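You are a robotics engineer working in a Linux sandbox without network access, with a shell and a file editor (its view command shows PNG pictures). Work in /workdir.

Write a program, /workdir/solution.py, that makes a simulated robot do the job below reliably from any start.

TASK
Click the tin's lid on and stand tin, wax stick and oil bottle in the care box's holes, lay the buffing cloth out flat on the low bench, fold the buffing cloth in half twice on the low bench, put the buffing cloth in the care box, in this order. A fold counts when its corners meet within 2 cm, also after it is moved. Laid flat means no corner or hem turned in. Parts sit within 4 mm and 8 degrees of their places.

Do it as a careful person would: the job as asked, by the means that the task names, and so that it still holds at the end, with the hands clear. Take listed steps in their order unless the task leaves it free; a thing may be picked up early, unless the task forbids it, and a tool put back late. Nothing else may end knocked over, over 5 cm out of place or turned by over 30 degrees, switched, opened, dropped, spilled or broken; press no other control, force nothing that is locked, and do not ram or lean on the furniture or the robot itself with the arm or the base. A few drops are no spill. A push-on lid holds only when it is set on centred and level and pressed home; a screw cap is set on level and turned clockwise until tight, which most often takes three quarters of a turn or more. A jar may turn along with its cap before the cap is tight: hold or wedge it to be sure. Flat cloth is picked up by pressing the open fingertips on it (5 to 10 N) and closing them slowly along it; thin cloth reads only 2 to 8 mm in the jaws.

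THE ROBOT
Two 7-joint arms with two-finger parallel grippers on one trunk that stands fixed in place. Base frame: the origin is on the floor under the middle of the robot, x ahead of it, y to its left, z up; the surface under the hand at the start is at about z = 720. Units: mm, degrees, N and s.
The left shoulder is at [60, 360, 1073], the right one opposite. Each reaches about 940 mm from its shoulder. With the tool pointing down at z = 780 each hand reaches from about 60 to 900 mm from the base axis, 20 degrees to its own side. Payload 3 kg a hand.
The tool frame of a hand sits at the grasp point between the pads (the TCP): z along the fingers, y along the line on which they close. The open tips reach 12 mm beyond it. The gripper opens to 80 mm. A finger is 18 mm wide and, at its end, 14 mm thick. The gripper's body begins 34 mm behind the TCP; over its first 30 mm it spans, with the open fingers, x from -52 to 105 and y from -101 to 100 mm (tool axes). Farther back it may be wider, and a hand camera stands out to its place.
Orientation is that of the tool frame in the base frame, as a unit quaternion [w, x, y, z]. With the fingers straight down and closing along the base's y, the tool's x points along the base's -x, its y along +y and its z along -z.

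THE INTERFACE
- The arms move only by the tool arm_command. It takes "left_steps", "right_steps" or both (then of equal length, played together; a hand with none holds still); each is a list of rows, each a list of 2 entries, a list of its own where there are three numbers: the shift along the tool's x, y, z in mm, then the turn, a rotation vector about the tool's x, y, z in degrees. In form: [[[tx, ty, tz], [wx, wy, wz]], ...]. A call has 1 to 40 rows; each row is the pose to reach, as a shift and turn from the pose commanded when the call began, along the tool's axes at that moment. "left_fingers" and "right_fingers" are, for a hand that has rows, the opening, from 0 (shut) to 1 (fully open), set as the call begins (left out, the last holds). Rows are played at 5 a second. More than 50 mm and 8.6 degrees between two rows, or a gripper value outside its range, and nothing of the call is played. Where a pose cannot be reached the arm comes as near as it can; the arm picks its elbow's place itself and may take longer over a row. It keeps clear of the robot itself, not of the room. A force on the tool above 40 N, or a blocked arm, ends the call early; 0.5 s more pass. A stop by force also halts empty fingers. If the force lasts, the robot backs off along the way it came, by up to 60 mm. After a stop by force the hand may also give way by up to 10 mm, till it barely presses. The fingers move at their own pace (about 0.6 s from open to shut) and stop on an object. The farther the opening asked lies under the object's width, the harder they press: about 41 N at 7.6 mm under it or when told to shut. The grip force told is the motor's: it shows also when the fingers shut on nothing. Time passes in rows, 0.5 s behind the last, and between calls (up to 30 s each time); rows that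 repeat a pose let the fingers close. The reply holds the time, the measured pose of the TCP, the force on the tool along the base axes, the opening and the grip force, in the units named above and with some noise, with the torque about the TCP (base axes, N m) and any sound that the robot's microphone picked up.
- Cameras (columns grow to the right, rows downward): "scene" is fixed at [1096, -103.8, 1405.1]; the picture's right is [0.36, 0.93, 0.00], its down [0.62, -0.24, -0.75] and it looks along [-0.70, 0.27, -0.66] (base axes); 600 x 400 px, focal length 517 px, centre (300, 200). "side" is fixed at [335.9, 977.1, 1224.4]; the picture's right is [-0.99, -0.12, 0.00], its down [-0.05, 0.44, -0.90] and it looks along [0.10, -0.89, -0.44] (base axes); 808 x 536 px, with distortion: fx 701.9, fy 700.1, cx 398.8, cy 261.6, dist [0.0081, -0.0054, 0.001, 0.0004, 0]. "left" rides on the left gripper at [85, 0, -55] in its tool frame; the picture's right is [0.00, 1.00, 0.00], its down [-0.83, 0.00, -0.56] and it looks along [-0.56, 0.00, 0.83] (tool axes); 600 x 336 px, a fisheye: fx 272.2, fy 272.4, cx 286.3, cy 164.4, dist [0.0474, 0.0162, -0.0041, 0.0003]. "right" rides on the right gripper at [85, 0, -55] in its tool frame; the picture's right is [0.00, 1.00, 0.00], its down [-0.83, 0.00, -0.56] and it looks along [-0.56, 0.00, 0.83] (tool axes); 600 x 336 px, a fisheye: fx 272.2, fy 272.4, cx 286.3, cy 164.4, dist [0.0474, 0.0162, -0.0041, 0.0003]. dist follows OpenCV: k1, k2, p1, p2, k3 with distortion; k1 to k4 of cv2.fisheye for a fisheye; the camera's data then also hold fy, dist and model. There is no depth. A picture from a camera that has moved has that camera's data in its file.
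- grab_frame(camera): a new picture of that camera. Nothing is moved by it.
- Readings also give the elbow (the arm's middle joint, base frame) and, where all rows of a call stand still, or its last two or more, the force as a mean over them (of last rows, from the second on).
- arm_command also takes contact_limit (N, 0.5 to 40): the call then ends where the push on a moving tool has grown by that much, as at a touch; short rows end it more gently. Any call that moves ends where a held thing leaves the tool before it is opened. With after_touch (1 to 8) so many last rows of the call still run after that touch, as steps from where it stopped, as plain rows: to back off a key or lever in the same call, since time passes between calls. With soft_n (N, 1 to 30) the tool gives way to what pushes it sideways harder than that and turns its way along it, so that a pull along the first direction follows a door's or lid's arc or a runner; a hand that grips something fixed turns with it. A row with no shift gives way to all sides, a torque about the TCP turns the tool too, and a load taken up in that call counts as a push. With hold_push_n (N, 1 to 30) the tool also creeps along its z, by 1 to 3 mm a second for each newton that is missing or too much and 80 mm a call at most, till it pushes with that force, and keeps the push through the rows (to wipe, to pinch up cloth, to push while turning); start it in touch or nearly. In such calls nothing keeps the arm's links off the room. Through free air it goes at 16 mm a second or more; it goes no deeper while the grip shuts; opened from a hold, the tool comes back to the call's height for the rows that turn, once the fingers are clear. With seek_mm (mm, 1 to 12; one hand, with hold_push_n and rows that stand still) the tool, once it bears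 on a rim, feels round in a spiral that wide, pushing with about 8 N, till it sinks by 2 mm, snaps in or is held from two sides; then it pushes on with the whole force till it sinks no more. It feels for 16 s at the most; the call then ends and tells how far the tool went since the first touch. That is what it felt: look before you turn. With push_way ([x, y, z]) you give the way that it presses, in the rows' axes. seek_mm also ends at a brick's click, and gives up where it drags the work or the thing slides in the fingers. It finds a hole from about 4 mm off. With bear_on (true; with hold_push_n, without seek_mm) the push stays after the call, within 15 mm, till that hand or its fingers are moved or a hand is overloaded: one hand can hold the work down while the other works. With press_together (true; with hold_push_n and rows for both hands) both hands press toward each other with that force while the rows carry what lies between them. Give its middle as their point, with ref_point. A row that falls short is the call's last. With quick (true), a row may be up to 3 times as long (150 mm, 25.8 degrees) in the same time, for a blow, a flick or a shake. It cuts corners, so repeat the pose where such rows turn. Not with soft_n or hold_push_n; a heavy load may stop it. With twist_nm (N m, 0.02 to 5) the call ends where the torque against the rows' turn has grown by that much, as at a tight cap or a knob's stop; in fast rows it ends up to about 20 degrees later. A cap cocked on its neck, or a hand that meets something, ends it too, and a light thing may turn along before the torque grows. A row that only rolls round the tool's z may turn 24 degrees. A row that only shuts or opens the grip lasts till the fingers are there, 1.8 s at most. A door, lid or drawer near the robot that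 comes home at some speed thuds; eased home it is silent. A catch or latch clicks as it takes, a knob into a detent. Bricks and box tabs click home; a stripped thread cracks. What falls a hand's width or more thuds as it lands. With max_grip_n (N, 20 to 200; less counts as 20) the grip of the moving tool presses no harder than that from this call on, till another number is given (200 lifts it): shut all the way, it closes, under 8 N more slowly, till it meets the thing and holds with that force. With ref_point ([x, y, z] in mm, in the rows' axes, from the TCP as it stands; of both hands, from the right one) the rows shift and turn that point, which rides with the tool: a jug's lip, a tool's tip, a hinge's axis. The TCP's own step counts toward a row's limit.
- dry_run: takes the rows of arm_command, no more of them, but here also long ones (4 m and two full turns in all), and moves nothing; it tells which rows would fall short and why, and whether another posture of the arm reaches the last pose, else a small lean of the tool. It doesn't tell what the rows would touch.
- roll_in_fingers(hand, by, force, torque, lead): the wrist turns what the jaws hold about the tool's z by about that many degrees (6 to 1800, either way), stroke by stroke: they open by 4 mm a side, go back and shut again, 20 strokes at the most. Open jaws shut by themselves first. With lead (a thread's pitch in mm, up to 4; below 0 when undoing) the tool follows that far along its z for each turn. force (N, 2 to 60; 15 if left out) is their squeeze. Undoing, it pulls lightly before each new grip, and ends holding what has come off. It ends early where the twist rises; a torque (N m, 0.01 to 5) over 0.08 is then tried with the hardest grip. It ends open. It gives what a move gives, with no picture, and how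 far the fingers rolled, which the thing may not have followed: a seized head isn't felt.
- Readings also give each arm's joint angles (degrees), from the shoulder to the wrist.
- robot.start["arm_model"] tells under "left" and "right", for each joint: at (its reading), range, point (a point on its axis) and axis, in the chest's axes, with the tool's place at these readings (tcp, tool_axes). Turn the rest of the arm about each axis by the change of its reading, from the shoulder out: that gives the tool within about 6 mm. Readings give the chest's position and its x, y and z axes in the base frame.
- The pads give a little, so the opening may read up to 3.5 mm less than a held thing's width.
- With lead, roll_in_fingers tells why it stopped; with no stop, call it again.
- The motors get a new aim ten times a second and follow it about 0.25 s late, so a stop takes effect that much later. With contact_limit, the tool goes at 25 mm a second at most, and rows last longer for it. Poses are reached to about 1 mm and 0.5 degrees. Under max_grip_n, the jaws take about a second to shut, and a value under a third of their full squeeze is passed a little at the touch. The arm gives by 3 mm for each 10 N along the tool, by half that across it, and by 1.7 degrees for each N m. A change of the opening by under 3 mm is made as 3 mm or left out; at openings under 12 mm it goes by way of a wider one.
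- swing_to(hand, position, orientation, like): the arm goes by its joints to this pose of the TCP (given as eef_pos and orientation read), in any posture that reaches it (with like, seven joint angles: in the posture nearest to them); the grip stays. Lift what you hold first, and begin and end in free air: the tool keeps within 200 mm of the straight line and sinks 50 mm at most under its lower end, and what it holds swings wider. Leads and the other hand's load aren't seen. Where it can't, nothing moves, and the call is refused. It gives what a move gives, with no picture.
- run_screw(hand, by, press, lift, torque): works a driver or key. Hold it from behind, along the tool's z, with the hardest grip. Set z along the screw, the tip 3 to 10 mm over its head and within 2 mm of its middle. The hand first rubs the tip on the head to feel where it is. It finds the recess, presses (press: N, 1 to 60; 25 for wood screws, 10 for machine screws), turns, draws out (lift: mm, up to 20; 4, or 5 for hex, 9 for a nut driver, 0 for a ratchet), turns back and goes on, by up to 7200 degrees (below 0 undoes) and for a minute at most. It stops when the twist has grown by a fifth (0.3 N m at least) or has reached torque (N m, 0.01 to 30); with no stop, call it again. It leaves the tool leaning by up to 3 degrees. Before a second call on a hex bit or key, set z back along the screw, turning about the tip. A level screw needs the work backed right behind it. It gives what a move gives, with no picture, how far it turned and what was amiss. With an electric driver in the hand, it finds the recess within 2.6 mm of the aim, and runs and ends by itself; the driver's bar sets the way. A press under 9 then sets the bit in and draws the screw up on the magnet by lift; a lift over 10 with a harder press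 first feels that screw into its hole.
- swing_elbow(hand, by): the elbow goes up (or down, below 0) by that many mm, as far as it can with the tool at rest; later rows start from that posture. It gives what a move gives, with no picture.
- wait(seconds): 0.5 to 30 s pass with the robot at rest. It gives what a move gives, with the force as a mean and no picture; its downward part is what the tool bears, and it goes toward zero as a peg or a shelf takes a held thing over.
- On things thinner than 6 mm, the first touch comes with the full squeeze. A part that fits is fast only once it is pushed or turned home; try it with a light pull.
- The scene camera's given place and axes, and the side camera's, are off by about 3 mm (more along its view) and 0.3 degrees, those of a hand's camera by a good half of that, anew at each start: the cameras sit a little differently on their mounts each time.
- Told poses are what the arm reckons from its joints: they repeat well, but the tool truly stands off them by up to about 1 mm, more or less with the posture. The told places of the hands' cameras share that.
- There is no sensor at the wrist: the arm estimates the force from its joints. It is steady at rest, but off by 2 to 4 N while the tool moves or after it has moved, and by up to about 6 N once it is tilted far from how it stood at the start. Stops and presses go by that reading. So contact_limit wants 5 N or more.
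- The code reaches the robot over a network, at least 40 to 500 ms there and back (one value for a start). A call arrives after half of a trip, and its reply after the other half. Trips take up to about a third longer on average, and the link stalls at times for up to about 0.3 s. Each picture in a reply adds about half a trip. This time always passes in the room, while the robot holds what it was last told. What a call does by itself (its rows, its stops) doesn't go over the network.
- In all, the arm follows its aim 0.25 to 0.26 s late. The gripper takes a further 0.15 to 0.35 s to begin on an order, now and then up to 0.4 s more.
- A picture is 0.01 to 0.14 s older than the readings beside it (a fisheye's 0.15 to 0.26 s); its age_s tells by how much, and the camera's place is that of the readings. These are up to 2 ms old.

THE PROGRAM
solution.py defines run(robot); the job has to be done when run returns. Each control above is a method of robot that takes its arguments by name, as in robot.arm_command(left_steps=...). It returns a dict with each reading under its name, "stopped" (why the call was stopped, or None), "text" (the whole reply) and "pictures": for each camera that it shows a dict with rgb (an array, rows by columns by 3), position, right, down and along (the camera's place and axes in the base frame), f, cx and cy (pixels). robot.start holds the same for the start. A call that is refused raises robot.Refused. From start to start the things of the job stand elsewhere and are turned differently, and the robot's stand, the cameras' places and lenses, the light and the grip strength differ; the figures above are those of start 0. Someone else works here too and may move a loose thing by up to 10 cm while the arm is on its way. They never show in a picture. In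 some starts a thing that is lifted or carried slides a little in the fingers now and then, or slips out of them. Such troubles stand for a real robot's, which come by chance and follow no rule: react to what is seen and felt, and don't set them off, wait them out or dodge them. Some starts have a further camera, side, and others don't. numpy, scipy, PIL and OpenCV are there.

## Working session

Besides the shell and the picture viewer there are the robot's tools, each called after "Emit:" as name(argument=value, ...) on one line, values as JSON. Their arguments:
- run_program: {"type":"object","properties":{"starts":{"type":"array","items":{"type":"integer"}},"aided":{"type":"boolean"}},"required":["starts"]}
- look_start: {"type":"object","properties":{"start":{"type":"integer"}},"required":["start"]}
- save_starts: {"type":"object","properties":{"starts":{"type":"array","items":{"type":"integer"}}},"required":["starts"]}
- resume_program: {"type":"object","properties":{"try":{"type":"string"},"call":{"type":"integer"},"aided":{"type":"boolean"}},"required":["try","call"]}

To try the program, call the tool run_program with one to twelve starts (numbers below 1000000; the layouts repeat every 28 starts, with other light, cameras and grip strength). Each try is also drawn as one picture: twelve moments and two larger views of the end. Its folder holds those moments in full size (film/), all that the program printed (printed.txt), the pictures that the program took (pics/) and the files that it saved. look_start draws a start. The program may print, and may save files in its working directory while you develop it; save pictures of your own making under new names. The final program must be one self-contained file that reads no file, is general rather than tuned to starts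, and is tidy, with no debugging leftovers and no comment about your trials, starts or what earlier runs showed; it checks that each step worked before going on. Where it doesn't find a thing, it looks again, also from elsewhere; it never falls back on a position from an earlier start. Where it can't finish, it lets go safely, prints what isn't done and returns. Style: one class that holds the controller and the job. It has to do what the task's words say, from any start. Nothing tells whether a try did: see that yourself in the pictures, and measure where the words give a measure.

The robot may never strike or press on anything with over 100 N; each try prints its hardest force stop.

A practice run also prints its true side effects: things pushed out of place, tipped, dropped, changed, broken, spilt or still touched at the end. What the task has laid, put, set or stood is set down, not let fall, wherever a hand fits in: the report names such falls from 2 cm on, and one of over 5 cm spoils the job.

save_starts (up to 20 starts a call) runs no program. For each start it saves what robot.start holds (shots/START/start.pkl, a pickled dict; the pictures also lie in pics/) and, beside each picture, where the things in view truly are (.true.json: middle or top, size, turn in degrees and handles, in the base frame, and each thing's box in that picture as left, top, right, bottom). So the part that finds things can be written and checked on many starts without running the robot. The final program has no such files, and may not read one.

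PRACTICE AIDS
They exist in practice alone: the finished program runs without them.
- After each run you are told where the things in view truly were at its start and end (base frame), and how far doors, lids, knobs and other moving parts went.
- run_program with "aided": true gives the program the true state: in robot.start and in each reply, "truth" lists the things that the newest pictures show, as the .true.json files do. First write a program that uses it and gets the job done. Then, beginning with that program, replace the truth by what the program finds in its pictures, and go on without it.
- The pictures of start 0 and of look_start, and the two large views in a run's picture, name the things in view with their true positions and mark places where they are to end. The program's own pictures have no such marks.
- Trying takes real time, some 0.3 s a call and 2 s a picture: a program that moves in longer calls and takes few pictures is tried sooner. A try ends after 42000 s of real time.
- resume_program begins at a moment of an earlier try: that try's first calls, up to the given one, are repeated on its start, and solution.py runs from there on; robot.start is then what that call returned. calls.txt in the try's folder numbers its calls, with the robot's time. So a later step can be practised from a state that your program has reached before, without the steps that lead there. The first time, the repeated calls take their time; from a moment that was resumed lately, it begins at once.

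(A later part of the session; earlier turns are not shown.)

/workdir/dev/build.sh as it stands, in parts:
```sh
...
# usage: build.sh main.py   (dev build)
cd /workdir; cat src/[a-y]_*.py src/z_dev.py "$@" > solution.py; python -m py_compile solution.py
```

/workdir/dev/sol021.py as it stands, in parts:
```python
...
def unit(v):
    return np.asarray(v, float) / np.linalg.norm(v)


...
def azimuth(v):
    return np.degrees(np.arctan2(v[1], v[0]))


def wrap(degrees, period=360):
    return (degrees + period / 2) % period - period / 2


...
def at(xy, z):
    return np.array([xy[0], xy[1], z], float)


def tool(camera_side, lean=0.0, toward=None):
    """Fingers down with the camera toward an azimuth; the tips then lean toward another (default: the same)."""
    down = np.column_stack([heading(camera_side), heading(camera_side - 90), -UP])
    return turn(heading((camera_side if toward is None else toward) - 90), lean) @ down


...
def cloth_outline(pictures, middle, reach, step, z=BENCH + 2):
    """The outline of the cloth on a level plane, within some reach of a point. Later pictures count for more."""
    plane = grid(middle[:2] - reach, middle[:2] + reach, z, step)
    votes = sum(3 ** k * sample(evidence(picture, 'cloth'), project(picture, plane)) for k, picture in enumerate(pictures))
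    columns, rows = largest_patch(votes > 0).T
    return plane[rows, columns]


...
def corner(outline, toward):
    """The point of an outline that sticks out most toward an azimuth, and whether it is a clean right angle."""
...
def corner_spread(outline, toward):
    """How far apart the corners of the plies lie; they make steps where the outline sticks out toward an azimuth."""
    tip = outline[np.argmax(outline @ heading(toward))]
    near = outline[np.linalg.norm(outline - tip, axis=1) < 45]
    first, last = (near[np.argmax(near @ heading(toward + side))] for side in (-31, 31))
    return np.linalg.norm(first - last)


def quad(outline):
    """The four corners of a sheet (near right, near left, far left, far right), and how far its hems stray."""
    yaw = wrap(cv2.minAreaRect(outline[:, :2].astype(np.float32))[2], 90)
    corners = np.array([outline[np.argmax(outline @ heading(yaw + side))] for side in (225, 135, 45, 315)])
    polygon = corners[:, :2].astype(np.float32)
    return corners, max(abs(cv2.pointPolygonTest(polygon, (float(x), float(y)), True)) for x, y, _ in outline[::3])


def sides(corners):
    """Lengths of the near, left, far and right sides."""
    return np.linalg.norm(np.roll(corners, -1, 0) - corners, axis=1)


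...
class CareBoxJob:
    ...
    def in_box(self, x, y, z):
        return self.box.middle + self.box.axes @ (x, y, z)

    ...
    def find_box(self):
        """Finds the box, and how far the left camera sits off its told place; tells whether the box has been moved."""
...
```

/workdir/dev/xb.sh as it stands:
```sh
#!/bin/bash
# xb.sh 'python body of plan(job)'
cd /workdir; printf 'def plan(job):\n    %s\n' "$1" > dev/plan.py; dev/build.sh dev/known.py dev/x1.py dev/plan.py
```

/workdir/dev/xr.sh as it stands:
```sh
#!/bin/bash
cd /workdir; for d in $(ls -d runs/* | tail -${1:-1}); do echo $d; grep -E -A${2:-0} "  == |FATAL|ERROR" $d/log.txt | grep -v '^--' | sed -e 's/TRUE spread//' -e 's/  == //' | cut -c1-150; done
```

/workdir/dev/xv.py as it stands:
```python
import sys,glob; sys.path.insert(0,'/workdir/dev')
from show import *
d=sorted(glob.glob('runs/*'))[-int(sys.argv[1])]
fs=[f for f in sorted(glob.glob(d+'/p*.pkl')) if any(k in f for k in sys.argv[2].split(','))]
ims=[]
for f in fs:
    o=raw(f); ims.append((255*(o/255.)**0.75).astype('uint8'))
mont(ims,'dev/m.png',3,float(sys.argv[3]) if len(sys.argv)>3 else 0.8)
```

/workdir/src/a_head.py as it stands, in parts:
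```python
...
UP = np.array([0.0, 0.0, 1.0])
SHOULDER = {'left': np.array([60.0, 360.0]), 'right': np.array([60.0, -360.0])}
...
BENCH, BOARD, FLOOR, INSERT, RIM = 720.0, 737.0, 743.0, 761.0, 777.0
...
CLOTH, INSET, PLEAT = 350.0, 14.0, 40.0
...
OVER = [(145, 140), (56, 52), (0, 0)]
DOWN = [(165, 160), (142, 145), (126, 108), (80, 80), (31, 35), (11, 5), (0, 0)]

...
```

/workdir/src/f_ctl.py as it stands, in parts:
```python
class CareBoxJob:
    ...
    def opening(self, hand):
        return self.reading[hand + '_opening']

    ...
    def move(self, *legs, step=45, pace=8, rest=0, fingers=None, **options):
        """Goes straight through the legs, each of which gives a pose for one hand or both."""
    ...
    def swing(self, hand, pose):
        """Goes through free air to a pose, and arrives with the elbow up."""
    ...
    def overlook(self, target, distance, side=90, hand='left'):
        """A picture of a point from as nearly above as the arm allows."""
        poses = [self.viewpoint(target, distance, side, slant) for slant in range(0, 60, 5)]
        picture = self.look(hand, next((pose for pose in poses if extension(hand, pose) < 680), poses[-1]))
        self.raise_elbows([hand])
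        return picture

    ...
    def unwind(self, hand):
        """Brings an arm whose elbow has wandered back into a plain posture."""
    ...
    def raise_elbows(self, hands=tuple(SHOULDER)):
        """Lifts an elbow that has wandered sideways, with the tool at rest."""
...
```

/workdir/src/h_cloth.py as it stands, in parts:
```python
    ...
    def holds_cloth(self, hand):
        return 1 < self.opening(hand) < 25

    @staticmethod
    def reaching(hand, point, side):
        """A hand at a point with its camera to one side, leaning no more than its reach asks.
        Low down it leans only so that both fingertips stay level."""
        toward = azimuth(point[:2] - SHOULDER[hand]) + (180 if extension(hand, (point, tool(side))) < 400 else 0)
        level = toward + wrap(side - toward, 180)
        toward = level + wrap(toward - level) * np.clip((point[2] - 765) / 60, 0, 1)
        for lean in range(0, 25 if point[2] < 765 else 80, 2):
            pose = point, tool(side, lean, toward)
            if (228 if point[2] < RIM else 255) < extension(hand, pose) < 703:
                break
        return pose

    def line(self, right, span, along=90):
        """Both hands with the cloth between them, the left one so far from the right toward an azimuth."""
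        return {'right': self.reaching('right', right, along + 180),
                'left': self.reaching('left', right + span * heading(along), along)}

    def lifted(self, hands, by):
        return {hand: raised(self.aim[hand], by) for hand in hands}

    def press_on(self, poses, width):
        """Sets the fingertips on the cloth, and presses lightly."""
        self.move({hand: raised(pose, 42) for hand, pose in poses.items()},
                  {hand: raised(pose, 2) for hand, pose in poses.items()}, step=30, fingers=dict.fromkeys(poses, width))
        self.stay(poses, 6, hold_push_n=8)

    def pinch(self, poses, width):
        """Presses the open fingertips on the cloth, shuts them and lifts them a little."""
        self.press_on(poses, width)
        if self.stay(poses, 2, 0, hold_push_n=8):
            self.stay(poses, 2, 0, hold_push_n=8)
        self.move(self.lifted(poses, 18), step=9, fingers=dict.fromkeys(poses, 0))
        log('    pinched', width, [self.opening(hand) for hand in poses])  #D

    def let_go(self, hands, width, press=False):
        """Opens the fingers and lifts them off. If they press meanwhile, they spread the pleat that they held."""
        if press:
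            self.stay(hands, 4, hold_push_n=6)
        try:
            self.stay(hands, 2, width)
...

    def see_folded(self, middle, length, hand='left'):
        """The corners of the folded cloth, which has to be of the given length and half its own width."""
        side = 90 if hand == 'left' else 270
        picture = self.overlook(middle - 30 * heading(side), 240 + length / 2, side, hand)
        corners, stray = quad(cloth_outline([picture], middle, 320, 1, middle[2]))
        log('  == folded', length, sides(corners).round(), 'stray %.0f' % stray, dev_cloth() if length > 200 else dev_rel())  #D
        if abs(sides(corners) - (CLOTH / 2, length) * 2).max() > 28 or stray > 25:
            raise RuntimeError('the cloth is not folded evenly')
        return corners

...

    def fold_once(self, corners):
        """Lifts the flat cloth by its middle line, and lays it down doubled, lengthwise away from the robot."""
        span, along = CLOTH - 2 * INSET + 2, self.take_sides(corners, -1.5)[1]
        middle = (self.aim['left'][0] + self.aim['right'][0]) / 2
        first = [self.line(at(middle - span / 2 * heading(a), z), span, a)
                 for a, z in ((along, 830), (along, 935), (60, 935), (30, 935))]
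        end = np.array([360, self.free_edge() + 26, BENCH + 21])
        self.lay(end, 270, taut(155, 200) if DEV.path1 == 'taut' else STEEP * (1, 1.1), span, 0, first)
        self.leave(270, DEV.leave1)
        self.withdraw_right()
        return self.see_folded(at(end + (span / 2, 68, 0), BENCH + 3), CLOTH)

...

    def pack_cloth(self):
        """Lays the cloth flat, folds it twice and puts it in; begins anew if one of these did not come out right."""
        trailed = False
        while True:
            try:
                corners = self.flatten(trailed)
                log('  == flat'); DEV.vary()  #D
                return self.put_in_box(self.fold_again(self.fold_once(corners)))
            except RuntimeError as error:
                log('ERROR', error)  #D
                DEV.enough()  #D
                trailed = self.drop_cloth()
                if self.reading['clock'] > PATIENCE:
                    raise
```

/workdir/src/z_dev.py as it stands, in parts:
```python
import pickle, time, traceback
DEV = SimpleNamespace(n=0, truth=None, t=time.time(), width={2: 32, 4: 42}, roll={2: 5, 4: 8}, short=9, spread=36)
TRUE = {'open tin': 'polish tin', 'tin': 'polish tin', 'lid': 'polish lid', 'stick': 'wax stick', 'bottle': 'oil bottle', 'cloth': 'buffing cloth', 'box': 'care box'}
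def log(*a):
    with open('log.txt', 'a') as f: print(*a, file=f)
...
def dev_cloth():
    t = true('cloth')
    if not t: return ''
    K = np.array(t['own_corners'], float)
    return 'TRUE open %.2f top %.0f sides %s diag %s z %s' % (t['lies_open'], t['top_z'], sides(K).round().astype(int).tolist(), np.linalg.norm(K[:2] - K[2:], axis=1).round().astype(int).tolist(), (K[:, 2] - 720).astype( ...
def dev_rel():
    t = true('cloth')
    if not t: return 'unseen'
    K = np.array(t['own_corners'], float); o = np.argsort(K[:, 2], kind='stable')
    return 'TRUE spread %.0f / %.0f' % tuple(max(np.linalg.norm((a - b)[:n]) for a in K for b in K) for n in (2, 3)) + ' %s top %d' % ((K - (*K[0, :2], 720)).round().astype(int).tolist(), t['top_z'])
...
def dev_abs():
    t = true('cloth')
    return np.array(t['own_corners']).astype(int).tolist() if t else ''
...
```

Emit:
resume_program(try="022_start213", call=201, aided=true)

```text
start 213: the program ran to its end; ended at 422 s after 57 calls; force stops 0; side effects: none; picture: runs/036_start213/film.png
truly, at the start (base frame, mm): polish tin middle [407.0, 68.0, 754.0], turned -90.0 degrees; wax stick middle [545.0, 38.0, 768.0], turned -82.0 degrees; oil bottle middle [600.0, 38.0, 783.0], turned -90.0 degrees; polish lid middle [488.0, 38.0, 743.0], turned -90.0 degrees; buffing cloth middle [485.0, 270.0, 738.0], its own corners [[451.0, 365.0, 721.0], [489.0, 250.0, 721.0], [615.0, 134.0, 721.0], [400.0, 308.0, 721.0]], 27% lying open; low bench top [633.0, 240.0, 720.0], turned -90.0 degrees; care box top [500.0, -219.0, 743.0], turned -90.0 degrees; care box middle [500.0, -180.0, 757.0], turned -90.0 degrees; care kit board middle [500.0, -130.0, 735.0], turned -90.0 degrees; folded orange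 t-shirt middle [520.0, 711.0, 749.0], turned -89.0 degrees; folded orange t-shirt middle [526.0, 703.0, 729.0], turned -91.0 degrees
truly, at the end (base frame, mm): polish tin middle [432.0, -64.0, 760.0], turned 159.0 degrees; wax stick middle [508.0, -65.0, 774.0], turned -90.0 degrees; oil bottle middle [571.0, -65.0, 789.0], turned -91.0 degrees; polish lid middle [432.0, -64.0, 775.0], turned -107.0 degrees; buffing cloth middle [491.0, -229.0, 762.0], its own corners [[392.0, -201.0, 744.0], [400.0, -181.0, 744.0], [639.0, -184.0, 770.0], [422.0, -147.0, 785.0]], 24% lying open; low bench top [633.0, 240.0, 720.0], turned -90.0 degrees; care box top [498.0, -220.0, 743.0], turned -90.0 degrees; care box middle [498.0, -181.0, 757.0], turned -90.0 degrees; care kit board middle [499.0, -130.0, 735.0], turned -90.0 degrees
truly, parts that move: first castor wheel turns from 0 (shut) to 360 (open) degrees: -0 at the start, -0 to -0 on the way, -0 at the end; first castor fork turns from 0 (shut) to 360 (open) degrees: 0 at the start, 0 to 0 on the way, 0 at the end
```

```bash
cd /workdir; dev/xr.sh; grep -E "    (end|far) " $(ls -d runs/* | tail -1)/log.txt; python dev/xv.py 1 take_end,fold_again,lay_end,overlook,put_in,snap 0.62
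```

```text
runs/036_start213
grip 2 2.5  266 / 267 [[0, 0, 17], [-15, 4, 33], [244, 11, 1], [250, 21, 3]] top 784
apex  160 / 191 [[0, 0, 105], [-5, 20, 117], [126, 80, 1], [132, 90, 3]] top 885 [[568, 206, 825], [563, 226, 837], [694, 286, 721], [700, 296, 723]]
over  12 / 12 [[0, 0, 7], [-8, -7, 8], [-6, -9, 1], [0, 1, 4]] top 748
folded 175.0 [179. 173. 174. 172.] stray 5  11 / 12 [[0, 0, 6], [-9, -6, 7], [-6, -9, 1], [-1, 1, 4]] top 748
spread 1.8
pressed z 737.1 [41.8, 24.1]  11 / 12 [[0, 0, 6], [-9, -6, 7], [-6, -9, 1], [-1, 1, 4]] top 748 #37
step z 736.6 [33.1, 24.1]  11 / 12 [[0, 0, 6], [-9, -6, 7], [-6, -9, 1], [-1, 1, 4]] top 748 #39
step z 736.0 [25.6, 24.1]  12 / 12 [[0, 0, 6], [-7, -4, 7], [-7, -9, 1], [-1, 1, 4]] top 747 #41
step z 735.3 [10.1, 24.1]  12 / 18 [[0, 0, 14], [-7, -1, 16], [-12, -1, 1], [-1, -1, 1]] top 751 #43
shut z 735.3 [8.6, 24.1]  12 / 20 [[0, 0, 18], [-6, 0, 18], [-11, 0, 1], [1, -2, 1]] top 751 #45
grip 4 4.0  139 / 144 [[0, 0, 44], [-5, 0, 41], [129, 36, 1], [84, 23, 81]] top 802
hanging  99 / 227 [[0, 0, 290], [1, 0, 277], [98, 11, 85], [75, 43, 287]] top 1041
over  248 / 250 [[0, 0, 28], [8, 21, 24], [248, 15, 53], [57, 51, 46]] top 804
folded 175.0 [123. 241. 123. 212.] stray 35  248 / 249 [[0, 0, 24], [8, 20, 24], [247, 17, 50], [30, 54, 65]] top 802
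FATAL irst_view(job)))
    far [700. 294. 722.] [698. 293. 723.] [[346, 295, 723], [347, 286, 721], [694, 287, 721], [700, 296, 723]]
    end [347. 292. 723.] edge -1.0 [[346, 295, 723], [347, 286, 721], [694, 287, 721], [700, 296, 723]]
    end [704. 296. 726.] edge -0.6 [[705, 297, 726], [696, 291, 727], [699, 288, 721], [704, 298, 724]]
```

View /workdir/dev/m.png

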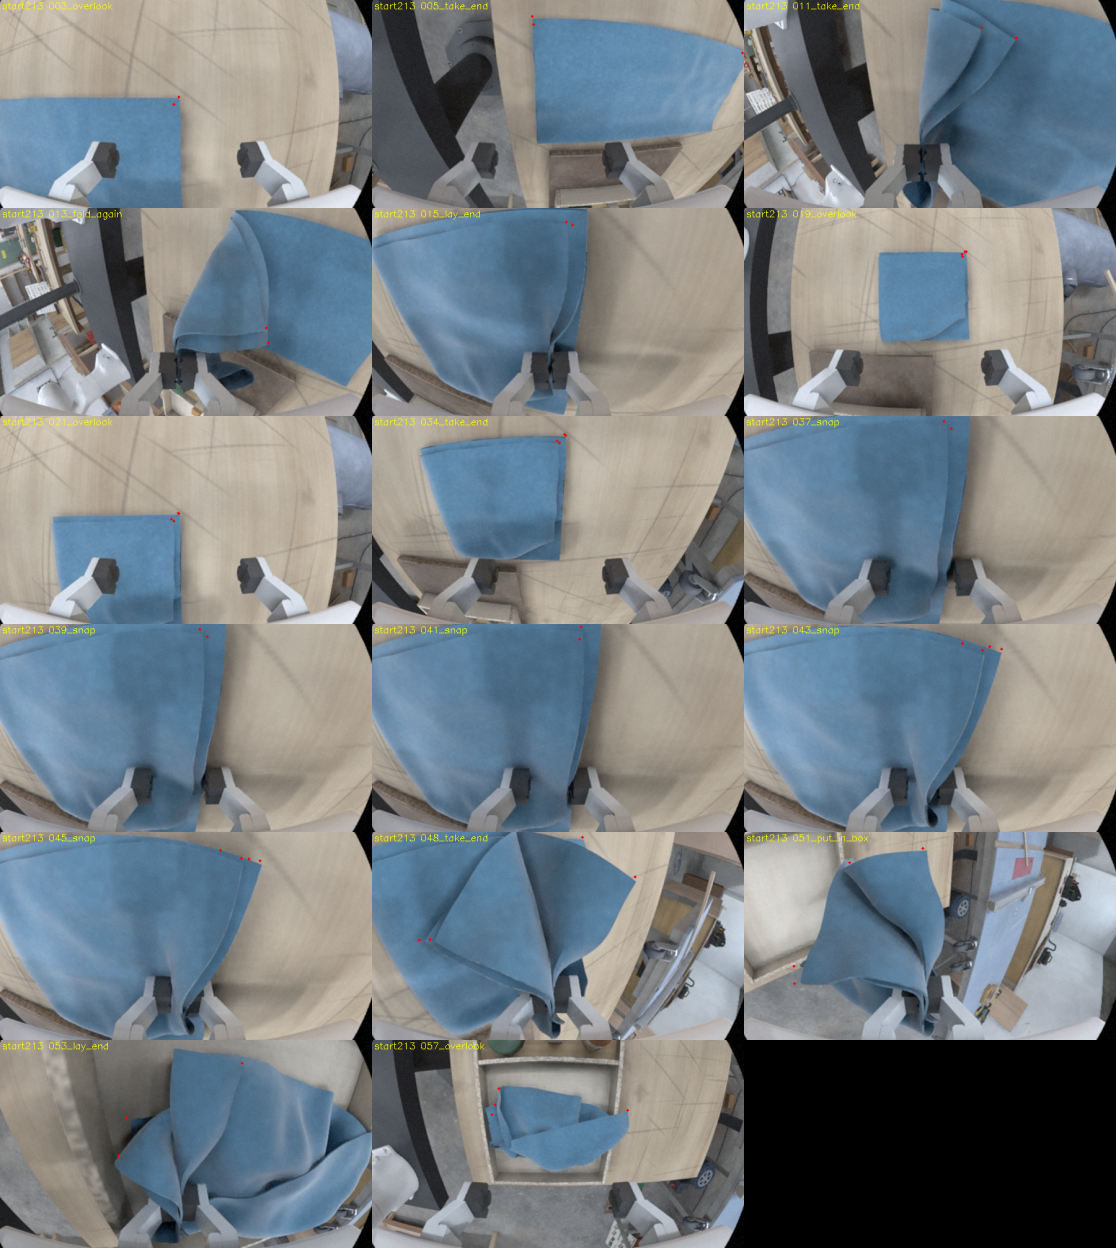

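```bash
cd /workdir
python - <<'EOF'
p='src/h_cloth.py'; s=open(p).read()
a=s.index("    @staticmethod\n    def leading("); b=s.index("    def pack_cloth(self")
new='''    @staticmethod
    def leading(tips, way, pitch):
        """The left hand with its fingertips at a point, closing along a way and leaning toward it."""
        axes = tool(135 + wrap(azimuth(way) - 45, 180), pitch, azimuth(-way))
        return {'left': (tips - 12 * axes[:, 2], axes)}

    def take_edge(self, end, inward, hold, plies):
        """The left hand takes the folded cloth by an edge, so far from the end that lies on its camera's side: one finger
        stands on the cloth, the other beside it turns all plies up. Gives the place."""
        along, width = -self.leading(end, inward, 0)['left'][1][:, 0], DEV.width[plies]
        for _ in range(3):
            self.move(self.leading(at(end + 65 * along + 8 * inward, BENCH + 135), inward, 0), rest=2, fingers={'left': 70})
            self.raise_elbows(['left'])
            outline = cloth_outline([self.picture('left')], end + 60 * along, 120, 1, BENCH + 1.5 * plies)
            end, expected = corner(outline, azimuth(-inward - along)).point, end
            beside, inside = ((outline - end) @ np.array([along, inward]).T).T
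            edge = inside[(abs(beside - hold) < 14) & (inside < 25)]
            if np.linalg.norm(end - expected) > 45 or len(edge) == 0:
                raise RuntimeError('the cloth is no longer in its place')
            point = at(end + hold * along + (edge.min() - 4 + width / 2) * inward, BENCH + 2 * plies)
            log('    end', end.round(), 'edge %.1f' % edge.min(), dev_abs())  #D
            DEV.pinch(self, self.leading(point, inward, -DEV.roll[plies]), width, plies)
            self.move(self.leading(point + 50 * inward + 50 * UP, inward, DEV.pitch if plies == 2 else 0), step=20, rest=1)
            self.picture('left'); log('  == grip', plies, self.opening('left'), dev_rel())  #D
            if self.holds_cloth('left'):
                return point
            self.let_go(['left'], 60)
        raise RuntimeError('the cloth cannot be pinched')

    def lay_edge(self, end, way, path):
        """The left hand lets the held edge down along a path, leaning so that its corners droop ahead, and lets go."""
        self.move(*(self.leading(end + above * UP - before * way, way, min(10 + above / 2, DEV.pitch)) for above, before in path),
                  step=20, rest=1)
        if not self.holds_cloth('left'):
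            raise RuntimeError('the cloth has slipped out')
        self.picture('left'); log('  == over', dev_rel())  #D
        self.let_go(['left'], 36)

    def fold_again(self, corners):
        """Carries the near end of the halved cloth over, and lays it on the far one."""
        way = unit(corners[2] - corners[1] + corners[3] - corners[0])
        far = corner(cloth_outline([self.overlook(corners[2], 200)], corners[2], 90, 0.5), azimuth(way) + 45).point
        log('    far', far.round(), corners[2].round(), dev_abs())  #D
        start = self.take_edge(corners[1], way, DEV.hold, 2)
        self.move(self.leading(start + 160 * way + 155 * UP, way, DEV.pitch), step=20)
        self.picture('left'); log('  == apex', dev_rel(), dev_abs())  #D
        end = at(far - DEV.short * way + (DEV.hold - 4) * np.cross(way, UP), BENCH + 14)
        self.lay_edge(end, way, OVER)
        return self.see_quartered(at(end - 78 * way + (DEV.hold - 87) * np.cross(UP, way), BENCH + 4))

    def put_in_box(self, corners):
        """Takes the folded cloth by its first crease, and lets it down flat into the box."""
        self.find_box()
        self.swing('right', (at(SHOULDER['right'] + (300, -330), 1100), tool(180)))
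        self.unwind('left')
        inward = unit(corners[1] - corners[0] + corners[2] - corners[3])
        self.move({'left': (at(corners[1], 950), tool(180))})
        start = self.take_edge(corners[0], inward, CLOTH / 4, 4) + 130 * inward
        way, end = -self.box.axes[:, 0], self.in_box(-74, -40, FLOOR + 16)
        self.move(self.leading(start + 170 * UP, inward, 0), self.leading(at(start, 1020), inward, 0),
                  self.leading(at(end - DOWN[0][1] * way, 1020), way, DEV.pitch), step=35, rest=2)
        self.raise_elbows(['left'])
        self.picture('left'); log('  == hanging', dev_rel())  #D
        self.lay_edge(end, way, DOWN)
        self.see_quartered(self.in_box(0, -40, FLOOR + 4), 3)

'''
s=s[:a]+new+s[b:]
a=s.index("    def see_folded(self"); b=s.index("    def fold_once(self")
s=s[:a]+'''    def see_folded(self, middle, length):
        """The corners of the folded cloth, which has to be of the given length and half its own width."""
        picture = self.overlook(middle - (0, 30, 0), 240 + length / 2)
        corners, stray = quad(cloth_outline([picture], middle, 320, 1, middle[2]))
        log('  == folded', length, sides(corners).round(), 'stray %.0f' % stray, dev_cloth() if length > 200 else dev_rel())  #D
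        if abs(sides(corners) - (CLOTH / 2, length) * 2).max() > 28 or stray > 25:
            raise RuntimeError('the cloth is not folded evenly')
        return corners

    def see_quartered(self, middle, own=2):
        """The corners of the cloth folded in four; at one of them its own corners have to meet."""
        corners = self.see_folded(middle, CLOTH / 2)
        outline = cloth_outline([self.overlook(corners[own], 200)], corners[own], 70, 0.5, middle[2])
        spread = corner_spread(outline, azimuth(corners[own] - corners[own - 2]))
        log('  == spread %.1f' % spread)  #D
        if spread > DEV.spread:
            raise RuntimeError('the corners of the cloth do not meet')
        return corners

'''+s[b:]
open(p,'w').write(s)
p='src/a_head.py'; s=open(p).read()
s=s.replace("DOWN = [(165, 160), (142, 145), (126, 108), (80, 80), (31, 35), (11, 5), (0, 0)]","DOWN = [(168, 142), (143, 128), (126, 103), (80, 72), (31, 30), (11, 5), (0, 0)]")
open(p,'w').write(s)
p='src/z_dev.py'; s=open(p).read()
s=s.replace("short=9,","short=9, pitch=25, hold=108,")
open(p,'w').write(s)
EOF
dev/xb.sh 'job.put_in_box(job.fold_again(first_view(job)))'
```

```text
(no output)
```

Emit:
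resume_program(try="022_start213", call=201, aided=true)

```text
start 213: the program ran to its end; ended at 414 s after 50 calls; force stops 0; side effects: none; picture: runs/037_start213/film.png
truly, at the start (base frame, mm): polish tin middle [407.0, 68.0, 754.0], turned -90.0 degrees; wax stick middle [545.0, 38.0, 768.0], turned -82.0 degrees; oil bottle middle [600.0, 38.0, 783.0], turned -90.0 degrees; polish lid middle [488.0, 38.0, 743.0], turned -90.0 degrees; buffing cloth middle [485.0, 270.0, 738.0], its own corners [[451.0, 365.0, 721.0], [489.0, 250.0, 721.0], [615.0, 134.0, 721.0], [400.0, 308.0, 721.0]], 27% lying open; low bench top [633.0, 240.0, 720.0], turned -90.0 degrees; care box top [500.0, -219.0, 743.0], turned -90.0 degrees; care box middle [500.0, -180.0, 757.0], turned -90.0 degrees; care kit board middle [500.0, -130.0, 735.0], turned -90.0 degrees; folded orange t-shirt middle [520.0, 711.0, 749.0], turned -89.0 degrees; folded orange t-shirt middle [526.0, 703.0, 729.0], turned -91.0 degrees
truly, at the end (base frame, mm): polish tin middle [433.0, -64.0, 760.0], turned 159.0 degrees; wax stick middle [509.0, -64.0, 774.0], turned -90.0 degrees; oil bottle middle [571.0, -65.0, 789.0], turned -90.0 degrees; polish lid middle [433.0, -64.0, 775.0], turned -106.0 degrees; buffing cloth middle [488.0, -216.0, 753.0], its own corners [[570.0, -272.0, 744.0], [563.0, -298.0, 744.0], [525.0, -266.0, 744.0], [539.0, -296.0, 746.0]], 23% lying open; low bench top [633.0, 240.0, 720.0], turned -90.0 degrees; care box top [499.0, -220.0, 743.0], turned -90.0 degrees; care box middle [499.0, -181.0, 757.0], turned -90.0 degrees; care kit board middle [500.0, -130.0, 735.0], turned -90.0 degrees
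truly, parts that move: first castor wheel turns from 0 (shut) to 360 (open) degrees: -0 at the start, -0 to -0 on the way, -0 at the end; first castor fork turns from 0 (shut) to 360 (open) degrees: 0 at the start, 0 to 0 on the way, 0 at the end
```

```bash
cd /workdir; dev/xr.sh; grep -E "    (end|far) " $(ls -d runs/* | tail -1)/log.txt; python dev/xv.py 1 take_e,fold_again,lay_e,overlook,put_in,snap 0.62
```

```text
runs/037_start213
grip 2 2.5  280 / 281 [[0, 0, 16], [-18, 3, 31], [256, 10, 1], [261, 20, 3]] top 793
apex  174 / 195 [[0, 0, 91], [-3, 18, 101], [136, 93, 1], [140, 103, 3]] top 892 [[558, 193, 811], [555, 211, 821], [694, 286, 721], [698, 296, 723]]
over  105 / 105 [[0, 0, 3], [-15, 29, 3], [37, 88, 1], [41, 97, 3]] top 758
folded 175.0 [174. 172. 168. 178.] stray 7  104 / 104 [[0, 0, 3], [-15, 28, 3], [37, 87, 1], [41, 96, 3]] top 747
spread 1.4
grip 4 3.2  105 / 105 [[0, 0, 3], [-15, 28, 3], [35, 88, 1], [39, 97, 3]] top 798
hanging  11 / 26 [[0, 0, 124], [-3, -7, 145], [-11, 1, 122], [-6, -4, 121]] top 1037
over  49 / 49 [[0, 0, 24], [-8, -27, 24], [-45, 5, 24], [-31, -24, 26]] top 781
folded 175.0 [168. 170. 156. 153.] stray 15  50 / 50 [[0, 0, 24], [-7, -26, 24], [-45, 6, 24], [-31, -24, 26]] top 775
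spread 59.4
FATAL lan(job)
    far [700. 294. 722.] [698. 293. 723.] [[346, 295, 723], [347, 286, 721], [694, 287, 721], [700, 296, 723]]
    end [347. 292. 723.] edge -2.2 [[346, 295, 723], [347, 286, 721], [694, 287, 721], [700, 296, 723]]
    end [534. 113. 726.] edge -2.4 [[658, 200, 723], [643, 228, 723], [695, 287, 721], [699, 296, 723]]
```

View /workdir/dev/m.png

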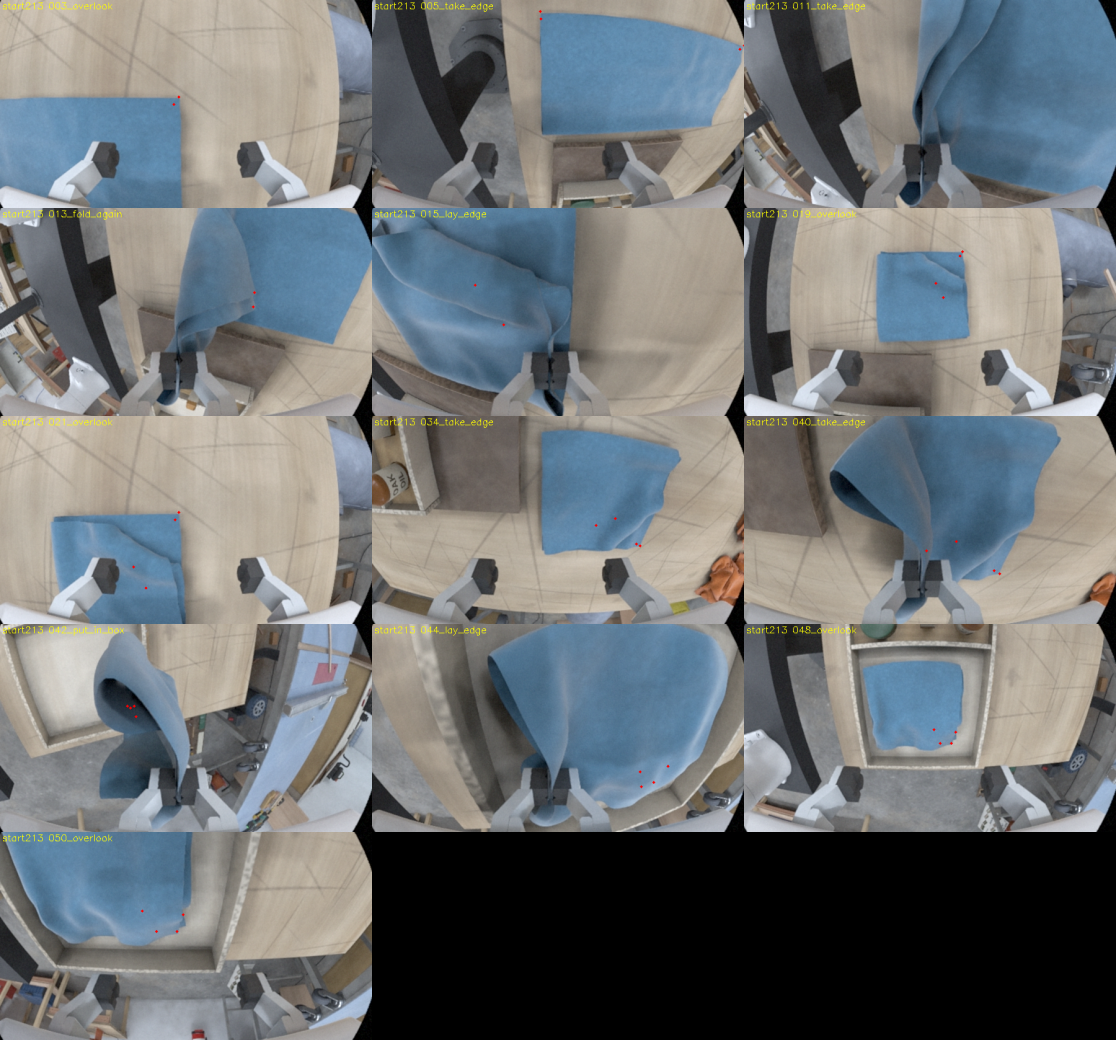

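```bash
cd /workdir
python - <<'EOF'
p='src/h_cloth.py'; s=open(p).read()
s=s.replace('''        self.move(*(self.leading(end + above * UP - before * way, way, min(10 + above / 2, DEV.pitch)) for above, before in path),
                  step=20, rest=1)''','''        self.move(*(self.leading(end + above * UP - before * way, way, DEV.down) for above, before in path), step=20, rest=1)''')
s=s.replace("self.move(self.leading(start + 160 * way + 155 * UP, way, DEV.pitch), step=20)","self.move(self.leading(start + 160 * way + 155 * UP, way, DEV.apex), step=20)")
s=s.replace("self.leading(at(end - DOWN[0][1] * way, 1020), way, DEV.pitch)","self.leading(at(end - DOWN[0][1] * way, 1020), way, 0)")
s=s.replace("self.in_box(-74, -40, FLOOR + 16)","self.in_box(-80, -40, FLOOR + 16)")
open(p,'w').write(s)
p='src/a_head.py'; s=open(p).read()
s=s.replace("DOWN = [(168, 142), (143, 128), (126, 103), (80, 72), (31, 30), (11, 5), (0, 0)]","DOWN = [(200, 235), (150, 235), (130, 150), (93, 105), (58, 65), (23, 28), (0, 0)]")
open(p,'w').write(s)
p='src/z_dev.py'; s=open(p).read()
s=s.replace("pitch=25, hold=108,","pitch=28, apex=6, down=0, hold=88,")
open(p,'w').write(s)
EOF
dev/xb.sh 'job.put_in_box(job.fold_again(first_view(job)))'
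```

```text
(no output)
```

Emit:
resume_program(try="022_start213", call=201, aided=true)

```text
start 213: the program ran to its end; ended at 400 s after 41 calls; force stops 0; side effects: care cloth is still touched; picture: runs/038_start213/film.png
truly, at the start (base frame, mm): polish tin middle [407.0, 68.0, 754.0], turned -90.0 degrees; wax stick middle [545.0, 38.0, 768.0], turned -82.0 degrees; oil bottle middle [600.0, 38.0, 783.0], turned -90.0 degrees; polish lid middle [488.0, 38.0, 743.0], turned -90.0 degrees; buffing cloth middle [485.0, 270.0, 738.0], its own corners [[451.0, 365.0, 721.0], [489.0, 250.0, 721.0], [615.0, 134.0, 721.0], [400.0, 308.0, 721.0]], 27% lying open; low bench top [633.0, 240.0, 720.0], turned -90.0 degrees; care box top [500.0, -219.0, 743.0], turned -90.0 degrees; care box middle [500.0, -180.0, 757.0], turned -90.0 degrees; care kit board middle [500.0, -130.0, 735.0], turned -90.0 degrees; folded orange t-shirt middle [520.0, 711.0, 749.0], turned -89.0 degrees; folded orange t-shirt middle [526.0, 703.0, 729.0], turned -91.0 degrees
truly, at the end (base frame, mm): polish tin middle [434.0, -64.0, 760.0], turned 159.0 degrees; wax stick middle [510.0, -64.0, 774.0], turned -90.0 degrees; oil bottle middle [572.0, -64.0, 789.0], turned -90.0 degrees; polish lid middle [434.0, -64.0, 775.0], turned -106.0 degrees; buffing cloth middle [650.0, -157.0, 938.0], its own corners [[655.0, -207.0, 844.0], [679.0, -197.0, 860.0], [640.0, -196.0, 844.0], [644.0, -205.0, 845.0]], 9% lying open; low bench top [633.0, 240.0, 720.0], turned -90.0 degrees; care box top [500.0, -220.0, 743.0], turned -90.0 degrees; care box middle [500.0, -181.0, 757.0], turned -90.0 degrees; care kit board middle [500.0, -130.0, 735.0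], turned -90.0 degrees
truly, parts that move: first castor wheel turns from 0 (shut) to 360 (open) degrees: -0 at the start, -0 to -0 on the way, -0 at the end; first castor fork turns from 0 (shut) to 360 (open) degrees: 0 at the start, 0 to 0 on the way, 0 at the end
```

```bash
cd /workdir; dev/xr.sh; grep -E "    (end|far) " $(ls -d runs/* | tail -1)/log.txt; python dev/xv.py 1 take_e,fold_again,lay_e,overlook,put_in,snap 0.62
```

```text
runs/038_start213
grip 2 2.5  271 / 272 [[0, 0, 25], [-14, 0, 35], [251, 7, 1], [256, 17, 3]] top 783
apex  151 / 196 [[0, 0, 124], [-13, 14, 128], [119, 67, 1], [124, 77, 3]] top 886 [[575, 219, 844], [562, 233, 848], [694, 286, 721], [699, 296, 723]]
over  13 / 17 [[0, 0, 12], [-8, -8, 10], [-7, -11, 1], [-2, -2, 5]] top 746
folded 175.0 [179. 175. 169. 178.] stray 6  14 / 14 [[0, 0, 6], [-9, -8, 7], [-8, -11, 1], [-3, -1, 4]] top 739
spread 3.2
grip 4 9.7  14 / 15 [[0, 0, 6], [-10, -8, 7], [-9, -11, 1], [-3, -1, 4]] top 795
FATAL way, 0), step=35, rest=2)
    far [700. 294. 722.] [696. 293. 723.] [[346, 295, 723], [347, 286, 721], [694, 287, 721], [700, 296, 723]]
    end [347. 292. 723.] edge -1.9 [[346, 295, 723], [347, 286, 721], [694, 287, 721], [700, 296, 723]]
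    end [539. 116. 726.] edge -1.2 [[706, 300, 726], [697, 292, 727], [698, 289, 721], [703, 299, 724]]
```

View /workdir/dev/m.png

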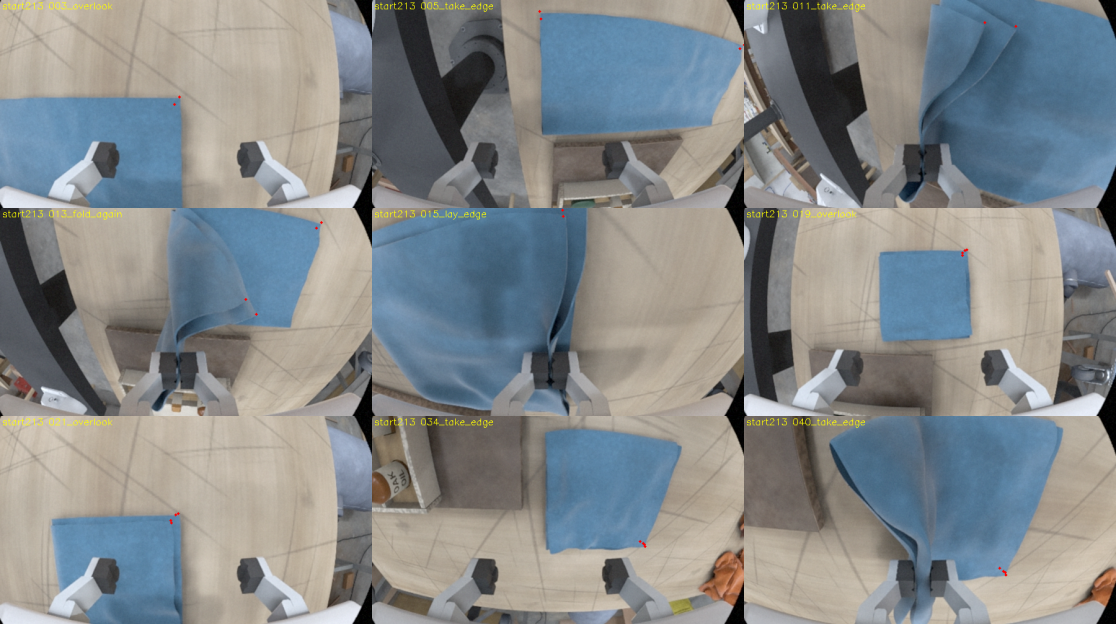

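```bash
cd /workdir; grep -B1 FATAL runs/038_start213/log.txt | cut -c1-300
python - <<'EOF'
p='src/h_cloth.py'; s=open(p).read()
s=s.replace("axes = tool(135 + wrap(azimuth(way) - 45, 180), pitch, azimuth(-way))","axes = tool(45 + wrap(azimuth(way) + 45, 180), pitch, azimuth(-way))")
s=s.replace("self.move({'left': (at(corners[1], 950), tool(180))})","self.move({'left': (at(corners[1], 950), tool(30))})")
s=s.replace("self.take_edge(corners[0], inward, CLOTH / 4, 4)","self.take_edge(corners[3], inward, CLOTH / 4, 4)")
s=s.replace("way, end = -self.box.axes[:, 0], self.in_box(-80, -40, FLOOR + 16)","way, end = self.box.axes[:, 0], self.in_box(80, -40, FLOOR + 16)")
s=s.replace("FLOOR + 4), 3)","FLOOR + 4), 1)")
open(p,'w').write(s)
EOF
dev/xb.sh 'job.put_in_box(job.fold_again(first_view(job)))'
```

```text
  #41 l t=400.4 rt=429 n=25  at [ 650. -160. 1032.] err [-5.1 61.2  0. ] 12.0 F [-1. -0.  1.] op 9.7 J [36, 60, 17, 31, -15, 90, -33]  {'left hand out of reach, approached as far as the arm can': 'row 22 (row 22: the arm is stretched; short by 28.0 mm and 5.0 degrees)'}
FATAL way, 0), step=35, rest=2)
```

Emit:
resume_program(try="022_start213", call=201, aided=true)

```text
start 213: the program ran to its end; ended at 414 s after 48 calls; force stops 0; side effects: none; picture: runs/039_start213/film.png
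truly, at the start (base frame, mm): polish tin middle [407.0, 68.0, 754.0], turned -90.0 degrees; wax stick middle [545.0, 38.0, 768.0], turned -82.0 degrees; oil bottle middle [600.0, 38.0, 783.0], turned -90.0 degrees; polish lid middle [488.0, 38.0, 743.0], turned -90.0 degrees; buffing cloth middle [485.0, 270.0, 738.0], its own corners [[451.0, 365.0, 721.0], [489.0, 250.0, 721.0], [615.0, 134.0, 721.0], [400.0, 308.0, 721.0]], 27% lying open; low bench top [633.0, 240.0, 720.0], turned -90.0 degrees; care box top [500.0, -219.0, 743.0], turned -90.0 degrees; care box middle [500.0, -180.0, 757.0], turned -90.0 degrees; care kit board middle [500.0, -130.0, 735.0], turned -90.0 degrees; folded orange t-shirt middle [520.0, 711.0, 749.0], turned -89.0 degrees; folded orange t-shirt middle [526.0, 703.0, 729.0], turned -91.0 degrees
truly, at the end (base frame, mm): polish tin middle [434.0, -64.0, 760.0], turned 159.0 degrees; wax stick middle [510.0, -64.0, 774.0], turned -90.0 degrees; oil bottle middle [572.0, -64.0, 789.0], turned -90.0 degrees; polish lid middle [434.0, -64.0, 775.0], turned -106.0 degrees; buffing cloth middle [471.0, -236.0, 757.0], its own corners [[429.0, -136.0, 744.0], [431.0, -150.0, 746.0], [354.0, -309.0, 737.0], [346.0, -297.0, 760.0]], 30% lying open; low bench top [633.0, 240.0, 720.0], turned -90.0 degrees; care box top [500.0, -220.0, 743.0], turned -90.0 degrees; care box middle [500.0, -181.0, 757.0], turned -90.0 degrees; care kit board middle [500.0, -130.0, 735.0], turned -90.0 degrees
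truly, parts that move: first castor wheel turns from 0 (shut) to 360 (open) degrees: -0 at the start, -0 to -0 on the way, -0 at the end; first castor fork turns from 0 (shut) to 360 (open) degrees: 0 at the start, 0 to 0 on the way, 0 at the end
```

```bash
cd /workdir; dev/xr.sh; grep -B1 FATAL $(ls -d runs/* | tail -1)/log.txt | cut -c1-300; python dev/xv.py 1 take_e,fold_again,lay_e,overlook,put_in,snap 0.62
```

```text
runs/039_start213
grip 2 2.5  271 / 273 [[0, 0, 26], [-15, 1, 36], [249, 8, 1], [255, 18, 3]] top 783
apex  153 / 198 [[0, 0, 124], [-12, 14, 128], [120, 70, 1], [126, 80, 3]] top 885 [[574, 216, 844], [562, 230, 848], [694, 286, 721], [700, 296, 723]]
over  13 / 18 [[0, 0, 13], [-8, -7, 11], [-8, -10, 1], [-2, -1, 4]] top 748
folded 175.0 [177. 176. 169. 176.] stray 6  13 / 14 [[0, 0, 5], [-9, -7, 7], [-9, -10, 1], [-3, 0, 3]] top 739
spread 3.2
grip 4 9.7  13 / 14 [[0, 0, 5], [-10, -9, 7], [-9, -10, 1], [-3, 0, 3]] top 797
hanging  124 / 165 [[0, 0, 127], [-27, -15, 138], [-12, -123, 17], [-15, -114, 15]] top 1036
over  188 / 188 [[0, 0, 24], [2, -14, 26], [-76, -172, 17], [-83, -160, 41]] top 800
folded 175.0 [105. 288. 108. 267.] stray 76  189 / 189 [[0, 0, 24], [2, -14, 26], [-75, -173, 17], [-83, -161, 40]] top 800
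FATAL box(job.fold_again(first_view(job)))
  == folded 175.0 [105. 288. 108. 267.] stray 76 TRUE spread 189 / 189 [[0, 0, 24], [2, -14, 26], [-75, -173, 17], [-83, -161, 40]] top 800
FATAL box(job.fold_again(first_view(job)))
```

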